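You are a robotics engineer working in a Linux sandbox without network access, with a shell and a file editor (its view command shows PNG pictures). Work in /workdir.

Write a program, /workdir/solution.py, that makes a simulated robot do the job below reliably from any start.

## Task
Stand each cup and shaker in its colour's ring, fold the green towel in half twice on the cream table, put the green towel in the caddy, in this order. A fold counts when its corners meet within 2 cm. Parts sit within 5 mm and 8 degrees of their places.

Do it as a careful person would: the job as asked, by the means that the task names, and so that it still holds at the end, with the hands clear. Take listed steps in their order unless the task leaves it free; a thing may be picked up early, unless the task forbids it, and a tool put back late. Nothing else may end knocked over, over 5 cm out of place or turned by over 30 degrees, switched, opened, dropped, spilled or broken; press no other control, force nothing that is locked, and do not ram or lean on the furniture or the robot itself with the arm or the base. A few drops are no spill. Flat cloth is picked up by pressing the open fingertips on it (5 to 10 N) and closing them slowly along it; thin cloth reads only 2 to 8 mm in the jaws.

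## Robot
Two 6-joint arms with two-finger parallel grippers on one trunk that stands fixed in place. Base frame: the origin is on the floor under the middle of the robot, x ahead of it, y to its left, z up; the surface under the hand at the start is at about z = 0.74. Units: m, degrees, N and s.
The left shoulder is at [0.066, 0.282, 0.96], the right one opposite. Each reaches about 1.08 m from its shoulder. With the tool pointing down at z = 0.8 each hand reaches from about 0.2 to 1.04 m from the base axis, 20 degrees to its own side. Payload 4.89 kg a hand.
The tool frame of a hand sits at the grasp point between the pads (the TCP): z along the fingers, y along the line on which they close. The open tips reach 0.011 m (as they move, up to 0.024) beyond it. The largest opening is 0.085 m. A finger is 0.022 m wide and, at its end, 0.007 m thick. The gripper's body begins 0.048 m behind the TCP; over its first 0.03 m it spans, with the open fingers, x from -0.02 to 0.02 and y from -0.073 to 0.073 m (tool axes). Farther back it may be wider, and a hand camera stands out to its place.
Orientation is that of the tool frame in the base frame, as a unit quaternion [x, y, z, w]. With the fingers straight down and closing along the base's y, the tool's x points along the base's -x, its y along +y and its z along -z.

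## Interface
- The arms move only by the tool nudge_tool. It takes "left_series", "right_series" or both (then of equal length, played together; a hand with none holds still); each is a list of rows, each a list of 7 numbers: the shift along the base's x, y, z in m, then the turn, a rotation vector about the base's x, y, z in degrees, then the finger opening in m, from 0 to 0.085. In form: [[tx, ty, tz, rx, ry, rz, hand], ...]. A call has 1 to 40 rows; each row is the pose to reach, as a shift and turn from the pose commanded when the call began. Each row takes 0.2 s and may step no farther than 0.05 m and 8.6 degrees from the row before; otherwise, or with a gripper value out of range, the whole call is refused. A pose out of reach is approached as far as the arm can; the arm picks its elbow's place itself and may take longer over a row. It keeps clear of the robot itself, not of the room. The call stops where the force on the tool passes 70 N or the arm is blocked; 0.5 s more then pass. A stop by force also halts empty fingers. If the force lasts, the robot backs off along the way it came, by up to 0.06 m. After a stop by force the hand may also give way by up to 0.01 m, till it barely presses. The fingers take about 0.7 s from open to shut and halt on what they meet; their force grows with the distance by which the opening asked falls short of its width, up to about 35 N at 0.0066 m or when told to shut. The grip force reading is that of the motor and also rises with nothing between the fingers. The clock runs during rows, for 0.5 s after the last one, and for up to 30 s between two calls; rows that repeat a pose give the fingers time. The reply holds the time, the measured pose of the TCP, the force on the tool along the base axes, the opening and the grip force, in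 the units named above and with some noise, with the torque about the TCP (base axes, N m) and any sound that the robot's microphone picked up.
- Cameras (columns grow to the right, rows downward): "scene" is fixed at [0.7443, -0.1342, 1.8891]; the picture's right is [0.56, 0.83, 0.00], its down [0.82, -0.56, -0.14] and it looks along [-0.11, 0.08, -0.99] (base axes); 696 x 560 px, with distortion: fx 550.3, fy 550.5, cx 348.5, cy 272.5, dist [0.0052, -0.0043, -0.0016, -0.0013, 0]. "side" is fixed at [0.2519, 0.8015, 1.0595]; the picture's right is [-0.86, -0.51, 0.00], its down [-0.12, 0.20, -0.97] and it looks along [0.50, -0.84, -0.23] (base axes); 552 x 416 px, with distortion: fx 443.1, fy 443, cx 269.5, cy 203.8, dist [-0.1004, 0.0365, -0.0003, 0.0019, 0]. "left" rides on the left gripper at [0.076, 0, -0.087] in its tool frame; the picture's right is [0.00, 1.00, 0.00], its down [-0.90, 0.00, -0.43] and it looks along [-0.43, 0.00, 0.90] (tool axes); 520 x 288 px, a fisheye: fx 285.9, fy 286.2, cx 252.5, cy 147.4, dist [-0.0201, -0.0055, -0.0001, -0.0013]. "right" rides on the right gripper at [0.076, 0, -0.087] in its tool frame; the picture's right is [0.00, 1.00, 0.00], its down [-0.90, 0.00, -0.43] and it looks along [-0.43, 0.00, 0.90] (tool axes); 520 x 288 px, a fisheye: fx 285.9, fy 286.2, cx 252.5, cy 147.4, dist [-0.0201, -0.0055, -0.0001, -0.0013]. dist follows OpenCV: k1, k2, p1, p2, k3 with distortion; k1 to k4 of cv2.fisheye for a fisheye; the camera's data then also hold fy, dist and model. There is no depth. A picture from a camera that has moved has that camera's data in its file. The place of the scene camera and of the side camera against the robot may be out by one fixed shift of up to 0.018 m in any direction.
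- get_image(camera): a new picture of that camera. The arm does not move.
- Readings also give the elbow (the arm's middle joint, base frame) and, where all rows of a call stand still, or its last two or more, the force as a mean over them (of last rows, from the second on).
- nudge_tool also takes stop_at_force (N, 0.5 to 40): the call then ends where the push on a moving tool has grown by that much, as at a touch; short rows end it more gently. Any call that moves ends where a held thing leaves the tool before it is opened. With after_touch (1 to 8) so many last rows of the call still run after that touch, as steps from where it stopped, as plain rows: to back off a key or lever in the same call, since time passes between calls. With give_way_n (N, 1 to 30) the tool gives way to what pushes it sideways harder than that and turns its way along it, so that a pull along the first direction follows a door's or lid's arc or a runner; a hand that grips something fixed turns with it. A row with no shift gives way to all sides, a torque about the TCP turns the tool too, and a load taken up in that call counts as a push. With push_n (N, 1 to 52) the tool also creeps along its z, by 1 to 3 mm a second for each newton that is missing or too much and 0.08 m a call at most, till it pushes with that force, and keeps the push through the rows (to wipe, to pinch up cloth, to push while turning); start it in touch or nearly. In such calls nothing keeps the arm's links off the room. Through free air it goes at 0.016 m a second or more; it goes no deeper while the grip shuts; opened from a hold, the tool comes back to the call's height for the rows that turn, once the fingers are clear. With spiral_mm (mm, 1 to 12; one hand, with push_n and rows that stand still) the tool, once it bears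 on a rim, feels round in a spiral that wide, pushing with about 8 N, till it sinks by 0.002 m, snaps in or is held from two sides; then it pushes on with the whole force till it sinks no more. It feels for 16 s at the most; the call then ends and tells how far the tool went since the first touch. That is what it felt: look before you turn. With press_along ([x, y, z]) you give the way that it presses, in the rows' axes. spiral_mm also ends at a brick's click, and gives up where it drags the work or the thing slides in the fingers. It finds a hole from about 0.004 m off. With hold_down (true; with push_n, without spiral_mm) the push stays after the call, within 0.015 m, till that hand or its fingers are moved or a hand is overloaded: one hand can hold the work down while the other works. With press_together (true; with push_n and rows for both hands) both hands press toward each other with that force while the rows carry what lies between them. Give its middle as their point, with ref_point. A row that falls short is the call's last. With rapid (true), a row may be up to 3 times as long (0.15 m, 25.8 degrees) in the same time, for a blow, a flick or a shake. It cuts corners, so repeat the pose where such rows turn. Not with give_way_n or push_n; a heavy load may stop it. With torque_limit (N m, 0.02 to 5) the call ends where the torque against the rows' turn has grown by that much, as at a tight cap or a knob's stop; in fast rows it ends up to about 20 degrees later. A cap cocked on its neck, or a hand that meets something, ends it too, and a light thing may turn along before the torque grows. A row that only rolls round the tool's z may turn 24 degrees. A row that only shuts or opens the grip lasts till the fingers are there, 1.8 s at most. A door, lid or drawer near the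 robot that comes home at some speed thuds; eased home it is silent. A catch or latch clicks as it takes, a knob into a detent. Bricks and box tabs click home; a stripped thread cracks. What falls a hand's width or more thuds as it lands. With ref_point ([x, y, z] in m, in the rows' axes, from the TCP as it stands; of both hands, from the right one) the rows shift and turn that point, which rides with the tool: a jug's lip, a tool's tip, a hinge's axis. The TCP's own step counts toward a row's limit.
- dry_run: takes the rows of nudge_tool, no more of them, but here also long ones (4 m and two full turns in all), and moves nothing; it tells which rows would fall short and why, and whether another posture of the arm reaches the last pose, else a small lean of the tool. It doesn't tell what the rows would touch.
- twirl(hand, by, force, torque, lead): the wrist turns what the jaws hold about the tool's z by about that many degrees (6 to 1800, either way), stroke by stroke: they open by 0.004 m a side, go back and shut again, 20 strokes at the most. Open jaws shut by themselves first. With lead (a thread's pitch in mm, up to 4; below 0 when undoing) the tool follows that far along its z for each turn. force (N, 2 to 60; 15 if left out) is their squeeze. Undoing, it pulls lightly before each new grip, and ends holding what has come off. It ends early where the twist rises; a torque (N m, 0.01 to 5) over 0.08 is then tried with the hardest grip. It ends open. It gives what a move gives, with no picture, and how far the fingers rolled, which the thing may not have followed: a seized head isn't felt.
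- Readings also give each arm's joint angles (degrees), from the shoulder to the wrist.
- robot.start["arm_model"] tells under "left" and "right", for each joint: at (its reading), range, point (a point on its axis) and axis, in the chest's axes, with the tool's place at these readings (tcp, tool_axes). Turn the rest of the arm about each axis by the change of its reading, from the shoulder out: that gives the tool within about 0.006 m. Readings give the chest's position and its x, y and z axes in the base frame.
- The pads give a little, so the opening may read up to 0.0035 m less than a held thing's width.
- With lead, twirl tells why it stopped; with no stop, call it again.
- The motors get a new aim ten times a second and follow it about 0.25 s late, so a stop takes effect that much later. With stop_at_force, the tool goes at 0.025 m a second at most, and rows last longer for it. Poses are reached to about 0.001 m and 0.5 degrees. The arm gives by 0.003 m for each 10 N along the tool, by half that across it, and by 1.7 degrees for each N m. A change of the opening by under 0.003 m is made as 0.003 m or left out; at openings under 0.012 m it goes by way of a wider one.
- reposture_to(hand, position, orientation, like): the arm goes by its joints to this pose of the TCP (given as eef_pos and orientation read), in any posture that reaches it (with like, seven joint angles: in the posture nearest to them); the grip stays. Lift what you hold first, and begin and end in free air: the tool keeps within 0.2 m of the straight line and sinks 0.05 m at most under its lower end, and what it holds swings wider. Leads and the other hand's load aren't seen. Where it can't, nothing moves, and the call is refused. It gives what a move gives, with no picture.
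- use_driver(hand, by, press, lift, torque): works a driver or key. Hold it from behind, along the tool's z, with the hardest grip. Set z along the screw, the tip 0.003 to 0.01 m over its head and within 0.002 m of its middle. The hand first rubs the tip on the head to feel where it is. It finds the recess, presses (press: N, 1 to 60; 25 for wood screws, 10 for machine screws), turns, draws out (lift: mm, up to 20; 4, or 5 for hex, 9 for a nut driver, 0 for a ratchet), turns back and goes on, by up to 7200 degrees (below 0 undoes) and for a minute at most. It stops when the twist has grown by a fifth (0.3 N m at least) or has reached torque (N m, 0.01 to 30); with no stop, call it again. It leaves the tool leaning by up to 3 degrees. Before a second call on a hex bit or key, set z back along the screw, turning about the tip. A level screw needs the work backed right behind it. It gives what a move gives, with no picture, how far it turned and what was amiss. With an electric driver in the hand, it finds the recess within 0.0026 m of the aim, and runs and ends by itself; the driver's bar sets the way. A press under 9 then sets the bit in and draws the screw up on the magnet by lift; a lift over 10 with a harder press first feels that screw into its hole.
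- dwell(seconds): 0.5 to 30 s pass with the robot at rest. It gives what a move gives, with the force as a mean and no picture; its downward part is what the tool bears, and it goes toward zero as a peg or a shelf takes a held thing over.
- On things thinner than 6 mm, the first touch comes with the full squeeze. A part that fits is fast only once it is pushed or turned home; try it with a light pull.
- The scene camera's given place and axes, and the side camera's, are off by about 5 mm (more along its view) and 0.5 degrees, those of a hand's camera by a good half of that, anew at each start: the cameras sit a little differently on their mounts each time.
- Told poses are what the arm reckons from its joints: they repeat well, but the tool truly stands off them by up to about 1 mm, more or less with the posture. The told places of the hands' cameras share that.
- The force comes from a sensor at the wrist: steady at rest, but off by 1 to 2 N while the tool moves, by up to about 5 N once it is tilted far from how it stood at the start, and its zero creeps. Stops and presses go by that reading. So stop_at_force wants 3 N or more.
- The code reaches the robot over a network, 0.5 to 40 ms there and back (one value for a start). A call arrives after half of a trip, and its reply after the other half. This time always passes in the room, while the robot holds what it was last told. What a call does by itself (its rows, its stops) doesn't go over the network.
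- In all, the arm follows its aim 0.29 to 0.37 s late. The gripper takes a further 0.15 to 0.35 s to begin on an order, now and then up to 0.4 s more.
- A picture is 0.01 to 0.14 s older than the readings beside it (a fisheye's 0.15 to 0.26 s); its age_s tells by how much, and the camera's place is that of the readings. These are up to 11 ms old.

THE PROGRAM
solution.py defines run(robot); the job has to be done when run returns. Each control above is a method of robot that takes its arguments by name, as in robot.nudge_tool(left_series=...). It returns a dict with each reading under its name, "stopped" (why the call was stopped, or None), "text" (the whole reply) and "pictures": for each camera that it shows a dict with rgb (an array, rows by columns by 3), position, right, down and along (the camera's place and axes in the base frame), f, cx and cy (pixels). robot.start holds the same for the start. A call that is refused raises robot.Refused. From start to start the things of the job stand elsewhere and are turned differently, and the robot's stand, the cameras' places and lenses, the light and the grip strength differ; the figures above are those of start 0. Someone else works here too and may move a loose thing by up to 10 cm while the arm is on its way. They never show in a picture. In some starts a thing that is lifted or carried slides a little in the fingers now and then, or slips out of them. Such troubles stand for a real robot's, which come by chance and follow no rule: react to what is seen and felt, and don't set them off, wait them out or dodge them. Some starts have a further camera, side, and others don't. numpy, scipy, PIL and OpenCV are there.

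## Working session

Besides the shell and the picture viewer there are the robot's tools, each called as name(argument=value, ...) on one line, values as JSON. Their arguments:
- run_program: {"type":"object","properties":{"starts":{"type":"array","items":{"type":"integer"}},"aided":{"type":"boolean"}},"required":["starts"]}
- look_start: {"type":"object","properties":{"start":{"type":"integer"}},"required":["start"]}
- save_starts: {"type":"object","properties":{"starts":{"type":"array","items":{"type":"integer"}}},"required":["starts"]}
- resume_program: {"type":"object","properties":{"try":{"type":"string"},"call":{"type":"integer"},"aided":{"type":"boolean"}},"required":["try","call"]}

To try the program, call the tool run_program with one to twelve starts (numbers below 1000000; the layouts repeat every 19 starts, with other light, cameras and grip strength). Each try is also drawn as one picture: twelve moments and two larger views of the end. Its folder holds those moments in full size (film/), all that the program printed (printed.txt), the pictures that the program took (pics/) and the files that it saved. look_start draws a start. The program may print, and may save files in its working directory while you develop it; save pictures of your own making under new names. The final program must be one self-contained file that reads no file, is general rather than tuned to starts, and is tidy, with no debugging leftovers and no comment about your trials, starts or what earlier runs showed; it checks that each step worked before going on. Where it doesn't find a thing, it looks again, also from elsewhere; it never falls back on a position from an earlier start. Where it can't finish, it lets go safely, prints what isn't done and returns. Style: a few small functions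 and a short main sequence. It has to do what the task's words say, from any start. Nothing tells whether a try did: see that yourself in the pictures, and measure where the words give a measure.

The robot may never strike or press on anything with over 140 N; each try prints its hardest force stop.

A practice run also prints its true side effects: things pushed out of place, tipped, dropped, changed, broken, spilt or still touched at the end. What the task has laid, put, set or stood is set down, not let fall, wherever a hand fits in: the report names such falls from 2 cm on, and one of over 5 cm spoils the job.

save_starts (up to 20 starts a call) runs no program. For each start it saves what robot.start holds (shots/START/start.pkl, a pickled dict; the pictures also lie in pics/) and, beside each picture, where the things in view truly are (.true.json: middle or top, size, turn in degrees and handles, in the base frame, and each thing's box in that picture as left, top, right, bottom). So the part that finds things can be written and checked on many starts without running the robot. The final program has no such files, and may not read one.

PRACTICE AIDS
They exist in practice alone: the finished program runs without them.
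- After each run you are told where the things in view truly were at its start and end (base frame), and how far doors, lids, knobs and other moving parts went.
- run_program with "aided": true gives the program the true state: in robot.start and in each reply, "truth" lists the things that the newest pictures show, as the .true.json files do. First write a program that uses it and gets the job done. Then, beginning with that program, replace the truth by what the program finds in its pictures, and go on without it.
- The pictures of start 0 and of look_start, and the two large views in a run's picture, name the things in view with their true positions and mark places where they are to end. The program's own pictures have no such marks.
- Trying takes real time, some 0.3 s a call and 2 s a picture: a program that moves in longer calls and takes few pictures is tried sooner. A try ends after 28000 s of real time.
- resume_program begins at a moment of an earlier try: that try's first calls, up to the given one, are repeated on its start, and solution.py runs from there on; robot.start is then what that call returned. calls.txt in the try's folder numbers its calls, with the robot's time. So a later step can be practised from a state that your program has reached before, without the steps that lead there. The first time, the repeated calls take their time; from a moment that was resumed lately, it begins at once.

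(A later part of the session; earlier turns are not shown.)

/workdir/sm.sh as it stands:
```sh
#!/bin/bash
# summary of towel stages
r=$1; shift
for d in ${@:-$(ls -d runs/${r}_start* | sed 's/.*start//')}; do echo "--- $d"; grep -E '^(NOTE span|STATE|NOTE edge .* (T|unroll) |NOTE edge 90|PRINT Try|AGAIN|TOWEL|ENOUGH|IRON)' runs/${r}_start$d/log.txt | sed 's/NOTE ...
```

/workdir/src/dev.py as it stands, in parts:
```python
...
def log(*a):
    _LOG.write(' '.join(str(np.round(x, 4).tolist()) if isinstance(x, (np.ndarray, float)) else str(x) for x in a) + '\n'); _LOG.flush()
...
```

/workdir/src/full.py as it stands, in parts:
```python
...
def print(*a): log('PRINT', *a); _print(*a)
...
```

```bash
cd /workdir; ./sm.sh 030 | cut -c1-140; cat > r16.py <<'EOF'
import glob,sys,numpy as np
R=[]
for f in sorted(glob.glob('runs/%s_*/log.txt'%sys.argv[1])):
    for l in open(f):
        if l.startswith('RES {'): d=eval(l[4:]); d['s']=int(f.split('start')[1].split('/')[0]); R.append(d)
for d in R: d['gap']=sum(d['d2'][0])-sum(d['d2'][1])
if __name__=='__main__':
  for d in sorted(R,key=lambda d:(d['w'],d['force'],d['inset'])):
    print('%d k%-2d w%d F%-4s in%d st%-2d stag%-3d al%-3d len%d/%d'%(d['s'],d['k'],d['w'],d['force'],d['inset'],d['steps'],d['stagger'],d['along'],*d['length']),*d['widths'][:3],'|',*np.ravel(d['d1']),'|',*np.ravel(d['d2']),'| gap',d['gap'],'left',*np.ravel(d['left']))
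EOF
python3 r16.py 030
```

```text
--- 114
span 0.4736 [260 516 389 65] [427 64 296 501]
span 0.2709 [288 520 435 66] [56 434 513 291]
edge 180 T 339 far 301 area 0.88 true [431 444 305 337 544 541] z [0 0 0 0]
STATE 0 T area 0.90 [4 2 2 2] [-49 5 -53 3] true [371 373 335 335 498 503] z [0 2 2 0]
STATE 1 T area 1.03 [4 8 3 7] [4 6 6 6] true [5 4 334 337 337 334] z [2 0 0 2]
--- 115
span 0.4744 [274 508 376 18] [405 38 289 490]
PRINT Trying again: the towel slipped
span 0.3504 [321 289 40 310] [33 187 388 290]
span 0.4736 [514 267 40 399] [40 415 511 287]
span 0.2785 [518 290 40 396] [432 56 315 505]
edge 180 T 336 far 318 area 0.86 true [403 420 336 319 556 493] z [5 2 8 0]
STATE 0 T area 0.88 [12 1 1 0] [-63 3 -59 2] true [361 372 332 322 507 476] z [7 13 3 2]
STATE 0 T area 0.88 [1 2 1 1] [-52 4 -74 2] true [352 370 335 321 505 470] z [2 15 7 0]
STATE 0 T area 0.88 [1 1 12 1] [-57 3 -61 3] true [362 374 333 324 506 480] z [8 12 3 2]
ENOUGH
--- 116
span 0.4736 [260 506 389 55] [430 33 279 509]
span 0.2805 [296 520 423 56] [56 433 528 296]
edge 180 T 334 far 295 area 0.89 true [405 450 295 336 519 542] z [0 0 0 0]
STATE 0 T area 0.90 [3 2 5 3] [-50 5 -50 4] true [374 374 335 334 500 504] z [3 2 9 0]
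STATE 1 T area 1.02 [3 6 2 2] [6 -2 7 4] true [8 5 336 336 333 339] z [7 0 0 1]
--- 119
span 0.4749 [260 508 387 57] [420 38 281 502]
span 0.2858 [301 531 446 57] [56 430 534 299]
edge 180 T 321 far 306 area 0.88 true [389 455 293 320 520 521] z [0 0 0 0]
STATE 0 T area 0.88 [5 2 1 1] [-54 -9 -50 5] true [379 375 332 329 502 501] z [0 2 2 0]
STATE 1 T area 1.01 [3 7 5 7] [4 1 4 4] true [25 5 332 321 333 320] z [12 0 0 2]
--- 120
span 0.4734 [429 45 291 508] [262 514 374 44]
span 0.2837 [458 51 298 538] [534 314 53 431]
edge 180 T 328 far 296 area 0.90 true [463 403 334 298 517 552] z [0 0 2 6]
STATE 0 T area 0.88 [4 11 3 2] [-48 1 -58 1] true [371 372 325 334 493 500] z [3 0 5 5]
STATE 0 T area 0.87 [4 4 6 3] [-50 5 -74 -3] true [366 348 335 331 482 494] z [0 2 6 1]
STATE 0 T area 0.89 [3 5 2 3] [-53 3 -57 3] true [376 373 334 334 501 502] z [2 0 5 4]
STATE 1 T area 0.98 [3 2 1 1] [5 -8 4 -7] true [2 11 337 336 336 338] z [0 1 11 0]
--- 123
span 0.4736 [276 503 398 69] [403 59 277 486]
span 0.3008 [318 543 446 66] [57 432 537 323]
edge 180 T 332 far 302 area 0.90 true [415 448 302 337 533 540] z [0 0 0 2]
STATE 0 T area 0.90 [3 3 2 7] [-53 4 -47 1] true [372 373 334 335 500 501] z [0 2 2 0]
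STATE 1 T area 1.02 [7 7 3 4] [2 6 3 2] true [6 3 334 337 334 336] z [5 0 0 2]
--- 124
span 0.4736 [293 532 419 58] [364 84 262 511]
span 0.2715 [290 466 378 37] [54 368 159 297]
edge 180 T 76 far 295 area 0.32 true [301 326 304 228 74 436] z [0 6 0 0]
edge -90.0 unroll 311 far 295 area 0.32 true [301 326 304 228 74 436] z [0 6 0 0]
edge 90 turn_over 146 far 317 area 0.33 true [300 277 271 291 14 321] z [0 0 0 10]
PRINT Trying again: the towel lies in a heap
span 0.4675 [425 47 280 499] [239 506 392 50]
span 0.2624 [417 47 275 495] [496 296 54 417]
edge 180 T 304 far 294 area 0.80 true [423 365 315 292 470 521] z [0 0 3 20]
STATE 0 T area 0.79 [5 9 8 10] [-69 -39 -69 -19] true [322 353 291 332 462 456] z [0 0 8 21]
STATE 0 T area 0.86 [7 8 27 6] [-42 6 -79 -10] true [367 333 315 325 482 465] z [0 2 20 20]
STATE 0 T area 0.85 [5 6 8 12] [-52 9 -76 -10] true [376 361 289 331 499 461] z [1 0 7 34]
ENOUGH
--- 128
span 0.4662 [259 505 395 74] [416 52 271 460]
span 0.2369 [257 490 399 74] [56 432 489 275]
edge 180 T 295 far 267 area 0.73 true [441 348 266 302 468 499] z [0 0 0 6]
STATE 0 T area 0.82 [7 14 2 8] [-56 -9 -107 7] true [374 305 331 325 443 497] z [6 1 2 0]
STATE 0 T area 0.85 [2 6 23 1] [-54 4 -95 0] true [326 374 332 304 481 464] z [1 0 0 2]
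STATE 0 T area 0.89 [1 25 2 5] [-53 3 -49 3] true [373 356 304 321 503 456] z [1 2 2 0]
STATE 0 T area 0.89 [14 8 0 4] [-62 4 -52 5] true [347 377 329 317 492 477] z [10 0 0 2]
STATE 1 T area 1.00 [5 12 2 6] [5 -1 6 -4] true [17 28 318 324 340 302] z [3 1 0 0]
--- 129
span 0.4736 [404 51 281 487] [274 517 387 63]
span 0.2779 [433 51 284 520] [520 313 39 432]
edge 180 T 294 far 307 area 0.86 true [384 465 319 315 508 547] z [0 0 0 0]
STATE 0 T area 0.80 [9 2 11 17] [-68 -37 -77 13] true [347 368 318 323 464 495] z [12 0 1 3]
STATE 0 T area 0.86 [3 8 5 8] [-66 3 -67 -2] true [357 346 330 330 475 489] z [17 2 4 0]
STATE 1 T area 1.02 [5 10 4 6] [1 6 5 2] true [19 7 333 331 334 329] z [18 0 3 5]
--- 130
PRINT Trying again: the towel slipped
span 0.3081 [268 346 116 63] [258 80 314 354]
span 0.4149 [282 448 334 52] [248 80 287 459]
span 0.4737 [269 518 398 51] [415 55 279 517]
span 0.2758 [290 536 450 51] [51 431 525 304]
edge 180 T 332 far 302 area 0.89 true [415 462 293 338 523 555] z [0 1 0 0]
STATE 0 T area 0.89 [6 2 3 5] [-53 1 -52 1] true [372 373 331 334 498 501] z [0 6 2 0]
STATE 1 T area 1.00 [2 5 3 3] [0 3 0 0] true [5 3 332 337 333 336] z [2 1 0 2]
--- 131
span 0.473 [267 507 410 28] [413 38 286 498]
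span 0.2908 [300 546 453 37] [55 434 537 306]
edge 180 T 336 far 315 area 0.90 true [391 469 314 337 505 568] z [0 0 0 0]
STATE 0 T area 0.89 [6 1 10 1] [-52 0 -52 4] true [374 368 332 332 491 505] z [1 2 7 0]
STATE 1 T area 1.02 [4 9 3 4] [5 3 5 4] true [6 7 335 335 331 339] z [3 0 0 2]
--- 132
span 0.4736 [33 431 460 272] [507 191 27 423]
span 0.2639 [34 378 508 272] [291 472 433 53]
edge 180 T 328 far 266 area 0.72 true [411 442 264 328 541 494] z [14 0 10 0]
STATE 0 T area 0.87 [1 1 1 9] [-54 -10 -62 5] true [360 376 327 327 496 488] z [15 2 11 0]
STATE 1 T area 1.02 [8 8 3 13] [8 3 3 5] true [17 7 330 333 337 326] z [15 0 3 3]
116 k1  w40 F5.0  in3 st10 stag3   al-1  len314/318 4.4 3.9 3.9 | -1 18 1 19 | 4 28 6 28 | gap -2 left 1 16 2 15
116 k2  w40 F5.0  in3 st4  stag2   al-1  len297/301 1.6 1.6 1.6 | 13 6 9 4 | 23 6 9 4 | gap 16 left 7 4 5 2
119 k6  w40 F5.0  in3 st4  stag22  al-9  len198/235 1.3 0.0 0.0 | 7 -11 8 -12 | 7 -11 8 -12 | gap 0 left 0 19 1 19
123 k8  w40 F5.0  in3 st4  stag-8  al-9  len190/269 3.6 3.6 3.6 | 0 12 1 -4 | 0 12 1 -8 | gap 19 left -4 -7 -3 -5
128 k5  w40 F5.0  in3 st4  stag15  al-10 len270/281 11.1 10.7 10.7 | 18 16 18 13 | 27 26 26 24 | gap 3 left 7 2 6 0
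128 k7  w40 F5.0  in3 st4  stag14  al-8  len259/279 2.3 2.3 2.3 | 9 14 -5 11 | 18 14 -5 11 | gap 26 left 9 14 -14 11
130 k8  w40 F5.0  in3 st10 stag4   al-1  len251/273 1.9 1.9 1.9 | -1 19 -1 -1 | -1 31 -1 -5 | gap 36 left -1 -1 -1 -9
114 k0  w40 F5.0  in9 st10 stag-3  al1   len334/337 3.6 3.6 3.6 | 18 18 18 18 | 25 26 25 27 | gap -1 left 4 4 4 5
116 k9  w40 F5.0  in9 st10 stag6   al-6  len231/250 6.5 6.5 6.5 | 25 -2 24 -1 | 27 -2 39 -2 | gap -12 left -2 -2 -3 -2
123 k6  w40 F5.0  in9 st4  stag-16 al-6  len173/251 4.4 4.4 4.4 | 16 -3 11 -3 | 16 4 10 11 | gap -1 left -5 -11 -9 -10
123 k9  w40 F5.0  in9 st10 stag-5  al-9  len201/278 2.1 2.1 2.1 | 10 -1 -17 0 | 10 -1 -19 0 | gap 28 left -7 -1 -19 -1
129 k2  w40 F5.0  in9 st4  stag4   al-6  len282/296 0.0 0.0 0.0 | -18 15 -17 15 | -18 16 -17 15 | gap 0 left 7 10 15 10
129 k9  w40 F5.0  in9 st10 stag14  al6   len265/295 4.9 4.9 4.9 | 24 -5 19 -4 | 31 -5 31 -4 | gap -1 left -6 -5 -8 -4
116 k5  w40 F10.5 in3 st4  stag4   al4   len281/302 3.9 3.9 3.9 | 15 10 15 13 | 23 14 23 15 | gap -1 left 10 8 12 10
119 k1  w40 F10.5 in3 st10 stag7   al6   len292/284 2.3 2.1 2.1 | 15 8 15 -7 | 15 15 15 -5 | gap 20 left 12 28 12 10
123 k0  w40 F10.5 in3 st10 stag-2  al-1  len334/337 2.3 2.3 2.3 | 18 16 18 16 | 23 21 23 20 | gap 1 left 5 27 -1 27
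123 k5  w40 F10.5 in3 st4  stag-17 al-3  len198/270 3.1 2.9 2.9 | 21 -4 15 -8 | 29 -5 15 -8 | gap 17 left 31 -5 24 -8
123 k10 w40 F10.5 in3 st10 stag-3  al-15 len208/300 6.8 2.1 2.1 | 7 1 7 -1 | 8 1 9 0 | gap 0 left 6 1 7 -1
128 k9  w40 F10.5 in3 st4  stag22  al-16 len231/281 2.7 2.7 2.7 | 24 -8 4 -4 | 39 -7 1 -4 | gap 35 left 43 -7 8 -4
130 k3  w40 F10.5 in3 st4  stag-1  al-5  len242/263 5.3 4.3 4.3 | 2 11 2 18 | 2 14 2 26 | gap -12 left 2 2 2 3
130 k6  w40 F10.5 in3 st4  stag6   al-4  len236/261 3.1 2.4 2.4 | 1 17 1 18 | 2 28 2 19 | gap 9 left 0 -12 0 -14
132 k8  w40 F10.5 in3 st10 stag4   al4   len241/268 0.0 0.0 0.0 | -1 -27 1 -12 | -1 -28 1 -12 | gap -18 left -1 -16 1 2
114 k6  w40 F10.5 in9 st10 stag5   al1   len261/288 7.6 2.8 2.8 | 1 13 1 -5 | 1 21 1 -4 | gap 25 left -3 33 -1 10
119 k3  w40 F10.5 in9 st4  stag11  al13  len245/258 2.7 2.7 2.7 | 50 17 47 -12 | 53 36 50 -5 | gap 44 left 45 36 42 22
120 k3  w40 F10.5 in9 st10 stag-1  al2   len299/295 5.2 4.4 4.4 | 1 21 0 25 | 1 30 0 32 | gap -1 left 0 29 0 49
120 k10 w40 F10.5 in9 st10 stag0   al-17 len167/208 4.8 3.6 3.6 | -1 21 -2 -5 | -1 29 -2 -7 | gap 37 left -29 22 -29 17
131 k6  w40 F10.5 in9 st10 stag2   al1   len253/255 1.5 1.5 1.5 | 11 30 6 10 | 11 36 6 11 | gap 30 left 11 7 6 -2
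114 k8  w46 F5.0  in3 st10 stag10  al9   len236/289 4.0 4.0 4.0 | 0 18 0 21 | 0 22 0 32 | gap -10 left 0 -5 0 -1
116 k4  w46 F5.0  in3 st10 stag3   al4   len274/293 3.6 2.1 2.1 | 20 0 1 0 | 23 1 -2 1 | gap 25 left -8 1 -9 0
116 k8  w46 F5.0  in3 st10 stag7   al0   len230/262 3.9 3.9 3.9 | 0 15 0 16 | 0 18 0 29 | gap -11 left -1 0 -1 13
119 k8  w46 F5.0  in3 st4  stag23  al-5  len177/207 1.7 0.0 0.0 | -3 -13 0 -7 | -3 -19 1 -12 | gap -11 left -8 4 -4 6
129 k3  w46 F5.0  in3 st4  stag1   al-2  len265/270 3.8 3.8 3.8 | 0 18 1 23 | 0 23 1 50 | gap -28 left -5 -19 -4 3
130 k9  w46 F5.0  in3 st4  stag6   al4   len253/283 1.7 0.0 0.0 | 2 1 1 0 | -7 3 -7 2 | gap 1 left -12 2 -10 2
132 k2  w46 F5.0  in3 st4  stag2   al-3  len287/305 7.2 7.2 7.2 | 13 13 11 12 | 20 14 19 12 | gap 3 left -2 1 -2 -1
114 k4  w46 F5.0  in9 st10 stag0   al6   len288/302 6.8 6.8 6.8 | 10 -2 11 -2 | 20 0 24 0 | gap -4 left 5 -1 -5 -1
119 k5  w46 F5.0  in9 st4  stag23  al-4  len157/220 5.3 4.8 4.8 | 10 -14 11 5 | 17 -14 17 4 | gap -18 left -2 -36 0 -15
120 k8  w46 F5.0  in9 st10 stag2   al-5  len221/240 2.3 2.0 2.0 | 0 22 0 23 | 0 22 0 25 | gap -3 left 1 17 0 21
123 k4  w46 F5.0  in9 st10 stag-22 al10  len212/257 2.3 2.3 2.3 | 25 -1 -9 -1 | 25 -1 -19 -1 | gap 44 left 14 -1 -11 -1
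123 k7  w46 F5.0  in9 st10 stag-4  al-8  len190/271 3.6 2.3 2.3 | 3 0 -10 0 | 12 0 -11 0 | gap 23 left 0 0 -1 1
128 k1  w46 F5.0  in9 st4  stag11  al-17 len301/297 2.7 2.7 2.7 | 0 18 0 14 | 0 28 0 13 | gap 15 left -1 13 0 10
130 k10 w46 F5.0  in9 st4  stag4   al5   len262/291 4.3 4.3 4.3 | 17 9 18 9 | 20 19 20 19 | gap 0 left 31 -10 31 -9
131 k11 w46 F5.0  in9 st4  stag12  al21  len248/235 4.8 4.8 4.8 | 21 2 8 6 | 30 3 15 6 | gap 12 left 3 -7 -9 -3
114 k2  w46 F10.5 in3 st4  stag-2  al6   len319/332 3.2 3.2 3.2 | 18 23 17 23 | 21 23 21 23 | gap 0 left -2 13 -2 14
114 k7  w46 F10.5 in3 st4  stag7   al12  len231/279 0.0 0.0 0.0 | -19 -1 -19 0 | -19 0 -18 1 | gap -2 left 0 -5 -7 -3
114 k9  w46 F10.5 in3 st4  stag10  al7   len241/290 3.6 3.6 3.6 | 22 1 22 0 | 33 1 33 0 | gap 1 left 13 -1 27 0
116 k6  w46 F10.5 in3 st10 stag3   al4   len262/280 4.7 4.7 4.7 | 0 15 0 13 | 0 29 0 25 | gap 4 left 0 17 0 15
119 k4  w46 F10.5 in3 st10 stag15  al14  len181/209 6.3 2.3 2.3 | 22 0 0 0 | 22 0 -15 0 | gap 37 left 25 -1 -10 0
128 k11 w46 F10.5 in3 st10 stag6   al-32 len184/259 2.3 2.3 2.3 | -3 15 -3 -6 | -3 19 -3 -5 | gap 24 left -2 30 -2 5
129 k10 w46 F10.5 in3 st10 stag15  al4   len277/307 4.6 3.8 3.8 | 5 10 6 2 | 6 17 7 2 | gap 14 left -7 2 -7 -11
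131 k1  w46 F10.5 in3 st10 stag3   al-3  len324/326 4.4 4.4 4.4 | 13 13 13 14 | 19 21 19 22 | gap -1 left 13 1 14 1
132 k5  w46 F10.5 in3 st4  stag5   al2   len280/304 3.5 3.5 3.5 | 12 1 11 0 | 20 8 20 6 | gap 2 left 17 -12 16 -13
114 k11 w46 F10.5 in9 st4  stag7   al13  len244/283 5.6 5.6 5.6 | -10 8 -10 16 | -7 17 -10 23 | gap -3 left -14 -23 -18 -7
120 k0  w46 F10.5 in9 st4  stag-2  al-1  len336/337 6.8 6.8 6.8 | 11 23 12 23 | 20 31 21 32 | gap -2 left -1 9 0 10
120 k4  w46 F10.5 in9 st4  stag-3  al-8  len269/246 3.6 2.9 2.9 | 26 0 5 0 | 30 0 2 0 | gap 28 left 10 -1 -1 -1
120 k7  w46 F10.5 in9 st10 stag2   al-6  len230/249 5.2 5.2 5.2 | 0 25 3 26 | 7 29 10 30 | gap -4 left -9 18 -8 17
128 k4  w46 F10.5 in9 st4  stag14  al-11 len266/279 6.1 6.1 6.1 | 17 1 18 0 | 26 1 28 0 | gap -1 left -4 1 -2 0
130 k5  w46 F10.5 in9 st10 stag0   al-9  len215/239 4.8 4.8 4.8 | 7 17 12 10 | 11 26 13 18 | gap 6 left -10 -9 -8 -15
131 k0  w46 F10.5 in9 st10 stag4   al-4  len335/335 6.3 6.3 6.3 | 13 23 13 21 | 21 30 21 28 | gap 2 left 4 7 4 5
132 k4  w46 F10.5 in9 st10 stag4   al1   len289/314 4.8 4.8 4.8 | 30 0 27 0 | 39 1 37 1 | gap 2 left 8 1 10 1
119 k0  w51 F5.0  in3 st4  stag7   al7   len332/321 2.1 2.1 2.1 | 16 17 15 16 | 23 23 21 23 | gap 2 left 20 19 18 19
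119 k2  w51 F5.0  in3 st10 stag12  al15  len252/262 3.6 2.3 2.3 | 23 -2 12 -2 | 30 -2 14 -2 | gap 16 left 9 -2 6 -2
120 k9  w51 F5.0  in3 st4  stag2   al-7  len203/219 2.0 2.0 2.0 | 23 -3 -9 -5 | 23 -3 -13 -5 | gap 38 left 40 -3 17 -6
120 k11 w51 F5.0  in3 st10 stag0   al-15 len176/222 2.9 2.9 2.9 | 12 26 12 -7 | 12 38 12 -7 | gap 45 left 1 28 1 0
123 k11 w51 F5.0  in3 st10 stag-4  al-14 len201/292 2.3 2.3 2.3 | 2 -1 4 -2 | 2 -1 5 -1 | gap -3 left 1 -14 3 -17
128 k6  w51 F5.0  in3 st4  stag14  al-10 len261/275 0.0 0.0 0.0 | 13 -4 13 -8 | 15 -7 14 -10 | gap 4 left 1 1 0 -4
129 k6  w51 F5.0  in3 st10 stag11  al-1  len275/310 3.8 3.8 3.8 | 14 16 14 17 | 21 22 21 25 | gap -3 left 21 11 21 11
131 k9  w51 F5.0  in3 st4  stag3   al8   len263/275 5.9 5.2 5.2 | 23 0 23 -1 | 33 0 43 -1 | gap -9 left -10 0 19 -1
119 k11 w51 F5.0  in9 st10 stag16  al1   len157/192 10.5 10.1 10.1 | 14 10 14 10 | 25 20 24 19 | gap 2 left -11 -4 -9 -4
120 k2  w51 F5.0  in9 st4  stag-3  al-2  len334/332 4.8 4.4 4.4 | 27 41 27 39 | 33 41 33 38 | gap 3 left 8 27 13 25
120 k6  w51 F5.0  in9 st10 stag2   al-10 len239/246 2.3 2.3 2.3 | 1 15 0 6 | 1 24 0 4 | gap 21 left -3 12 -5 2
129 k11 w51 F5.0  in9 st4  stag18  al10  len282/325 2.4 2.4 2.4 | 14 10 16 11 | 17 13 17 11 | gap 2 left 28 -2 29 -1
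131 k2  w51 F5.0  in9 st10 stag3   al-3  len310/311 12.9 12.6 12.6 | 14 7 14 3 | 20 11 18 5 | gap 8 left 17 11 21 6
131 k3  w51 F5.0  in9 st4  stag4   al1   len282/284 4.8 4.8 4.8 | -1 14 -1 18 | -1 23 -2 28 | gap -4 left -1 7 -1 6
131 k5  w51 F5.0  in9 st4  stag2   al2   len277/281 7.8 7.8 7.8 | 30 26 29 28 | 39 36 40 38 | gap -3 left 10 14 10 16
132 k6  w51 F5.0  in9 st4  stag4   al2   len276/301 7.2 4.8 4.8 | 4 19 5 16 | 7 31 7 28 | gap 3 left 12 18 12 16
132 k10 w51 F5.0  in9 st10 stag3   al-11 len243/265 2.4 2.4 2.4 | 6 12 9 12 | 8 9 10 11 | gap -4 left 0 -4 0 -3
132 k11 w51 F5.0  in9 st10 stag3   al-11 len247/268 4.0 4.0 4.0 | 15 24 17 25 | 23 23 26 24 | gap -4 left 8 -3 12 0
116 k11 w51 F10.5 in3 st4  stag9   al-4  len228/256 4.4 3.9 3.9 | -1 18 0 18 | 5 25 5 24 | gap 1 left 6 1 6 0
120 k1  w51 F10.5 in3 st10 stag-4  al-1  len328/327 6.4 6.0 6.0 | 10 23 10 22 | 13 33 12 33 | gap 1 left -12 6 -12 7
123 k3  w51 F10.5 in3 st4  stag-1  al-2  len283/289 2.3 2.3 2.3 | 9 27 3 -2 | 9 39 3 -3 | gap 48 left 9 64 3 30
130 k0  w51 F10.5 in3 st4  stag1   al-1  len332/337 4.1 1.9 1.9 | 18 19 17 19 | 20 24 18 20 | gap 6 left 4 45 2 40
130 k4  w51 F10.5 in3 st4  stag0   al-6  len238/257 6.5 4.1 4.1 | 28 1 25 2 | 35 1 40 1 | gap -5 left 22 1 17 1
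132 k9  w51 F10.5 in3 st10 stag0   al-4  len257/265 1.9 1.9 1.9 | 19 -1 13 -1 | 34 -1 6 -1 | gap 28 left 17 -2 2 -2
116 k0  w51 F10.5 in9 st4  stag4   al-3  len336/336 4.7 3.1 3.1 | 20 19 19 16 | 27 26 27 23 | gap 3 left 11 11 10 8
129 k1  w51 F10.5 in9 st4  stag2   al-6  len313/319 4.6 4.6 4.6 | 13 20 10 16 | 18 27 13 24 | gap 8 left 15 16 12 11
129 k7  w51 F10.5 in9 st4  stag8   al-1  len244/279 2.1 2.1 2.1 | 4 -5 1 -4 | 12 -4 1 -3 | gap 10 left -13 -5 -3 -4
130 k11 w51 F10.5 in9 st10 stag4   al5   len243/272 5.3 5.3 5.3 | 17 29 16 28 | 24 38 23 37 | gap 2 left 0 14 0 14
131 k7  w51 F10.5 in9 st4  stag3   al3   len236/251 4.4 2.2 2.2 | 16 -4 3 -3 | 24 -4 2 -3 | gap 21 left -17 -8 -8 -6
132 k3  w51 F10.5 in9 st4  stag3   al-2  len288/308 4.8 4.5 4.5 | 2 20 2 11 | 5 25 4 20 | gap 6 left 4 -5 4 -10
114 k3  w60 F5.0  in3 st10 stag-1  al5   len309/321 6.4 6.0 6.0 | 13 27 12 25 | 16 38 16 35 | gap 3 left 16 5 16 3
114 k5  w60 F5.0  in3 st4  stag5   al2   len284/308 4.0 4.0 4.0 | 28 28 26 27 | 35 37 31 36 | gap 5 left 11 12 9 12
116 k10 w60 F5.0  in3 st4  stag6   al-6  len235/255 7.3 7.5 7.5 | 11 18 9 11 | 19 22 16 15 | gap 10 left 12 -5 11 -11
119 k9  w60 F5.0  in3 st10 stag21  al-4  len181/205 2.7 2.7 2.7 | 11 -2 0 -3 | 12 -2 1 -3 | gap 12 left 10 -12 10 -13
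128 k8  w60 F5.0  in3 st4  stag19  al-18 len237/280 3.6 3.2 3.2 | -1 29 -1 15 | -1 29 -1 23 | gap 6 left 1 5 1 -1
130 k7  w60 F5.0  in3 st4  stag7   al-3  len247/274 4.1 1.7 1.7 | 24 0 23 -1 | 33 0 28 -1 | gap 6 left 0 -3 4 -3
114 k1  w60 F5.0  in9 st10 stag-3  al1   len325/328 11.2 10.8 10.8 | 18 20 17 13 | 22 27 21 17 | gap 11 left 4 3 4 -7
114 k10 w60 F5.0  in9 st4  stag5   al14  len229/262 6.0 6.0 6.0 | -7 32 -11 25 | -7 38 -11 29 | gap 13 left -15 1 -19 -2
116 k3  w60 F5.0  in9 st10 stag2   al-1  len286/294 5.2 4.7 4.7 | 1 35 0 22 | 1 47 0 35 | gap 13 left 1 11 1 1
116 k7  w60 F5.0  in9 st10 stag2   al6   len246/266 2.1 2.1 2.1 | 21 2 19 2 | 31 3 16 2 | gap 16 left 14 2 3 2
119 k7  w60 F5.0  in9 st4  stag20  al-10 len179/217 9.2 4.0 4.0 | -3 10 4 11 | 4 10 12 11 | gap -9 left -9 11 0 11
120 k5  w60 F5.0  in9 st10 stag0   al-13 len261/248 7.2 7.2 7.2 | 36 3 28 -9 | 46 5 38 -8 | gap 21 left 32 -10 25 -23
123 k1  w60 F5.0  in9 st10 stag0   al-4  len302/311 3.6 3.6 3.6 | 26 14 21 14 | 30 22 23 22 | gap 7 left 14 8 7 8
128 k3  w60 F5.0  in9 st4  stag14  al-17 len260/263 4.4 4.4 4.4 | -3 21 -2 9 | -5 31 -4 19 | gap 11 left -5 0 -4 -10
129 k0  w60 F5.0  in9 st10 stag1   al-2  len332/331 5.3 4.9 4.9 | 33 21 24 20 | 40 27 31 26 | gap 10 left 19 1 11 1
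129 k8  w60 F5.0  in9 st10 stag7   al3   len261/287 11.2 10.5 10.5 | 3 19 3 7 | 7 31 7 9 | gap 22 left -4 0 -3 -6
130 k1  w60 F5.0  in9 st10 stag0   al0   len284/296 4.8 4.8 4.8 | 20 22 20 16 | 20 32 21 25 | gap 6 left 7 7 7 6
130 k2  w60 F5.0  in9 st10 stag-2  al0   len270/283 4.8 4.8 4.8 | 34 2 24 3 | 43 2 31 3 | gap 11 left 26 3 16 4
131 k8  w60 F5.0  in9 st4  stag1   al6   len261/264 4.8 4.8 4.8 | 1 20 -1 14 | 1 34 -1 28 | gap 8 left 0 -2 -2 -8
131 k10 w60 F5.0  in9 st4  stag11  al23  len273/256 6.3 5.9 5.9 | 25 29 18 29 | 33 30 27 31 | gap 5 left 2 24 0 24
132 k7  w60 F5.0  in9 st10 stag4   al3   len247/274 4.5 4.0 4.0 | 21 -1 16 -2 | 30 -1 23 -1 | gap 7 left 5 1 6 0
123 k2  w60 F10.5 in3 st4  stag1   al-7  len281/296 10.9 10.4 10.4 | 21 9 17 8 | 29 9 20 8 | gap 10 left -10 8 -1 8
128 k2  w60 F10.5 in3 st4  stag13  al-15 len289/287 3.6 3.6 3.6 | 26 21 23 21 | 36 21 32 21 | gap 4 left 12 16 8 16
128 k10 w60 F10.5 in3 st10 stag11  al-35 len195/278 56.1 0.0 0.0 | 0 0 6 -2 | 0 0 6 -2 | gap -4 left -11 22 -4 21
129 k5  w60 F10.5 in3 st10 stag2   al-18 len275/270 5.6 3.2 3.2 | 10 23 6 -12 | 17 30 12 -10 | gap 45 left 5 -4 2 -41
132 k0  w60 F10.5 in3 st4  stag-3  al-5  len329/333 5.1 4.8 4.8 | 31 20 25 18 | 40 25 34 23 | gap 8 left 18 3 14 1
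132 k1  w60 F10.5 in3 st10 stag-1  al-6  len308/318 16.8 8.8 8.8 | 12 20 12 17 | 13 29 12 17 | gap 13 left 13 9 12 1
119 k10 w60 F10.5 in9 st10 stag18  al-4  len183/207 10.5 10.1 10.1 | 29 24 28 13 | 39 35 39 23 | gap 12 left 9 17 11 6
128 k0  w60 F10.5 in9 st4  stag10  al-19 len324/318 11.1 10.7 10.7 | 21 25 22 23 | 26 32 29 30 | gap -1 left 9 14 11 11
129 k4  w60 F10.5 in9 st4  stag4   al-12 len289/271 3.5 3.5 3.5 | 33 0 30 0 | 34 0 29 0 | gap 5 left 13 0 1 0
131 k4  w60 F10.5 in9 st4  stag3   al2   len276/279 12.6 12.6 12.6 | 27 -1 26 -1 | 44 -1 12 -1 | gap 32 left 1 -3 1 -3
```

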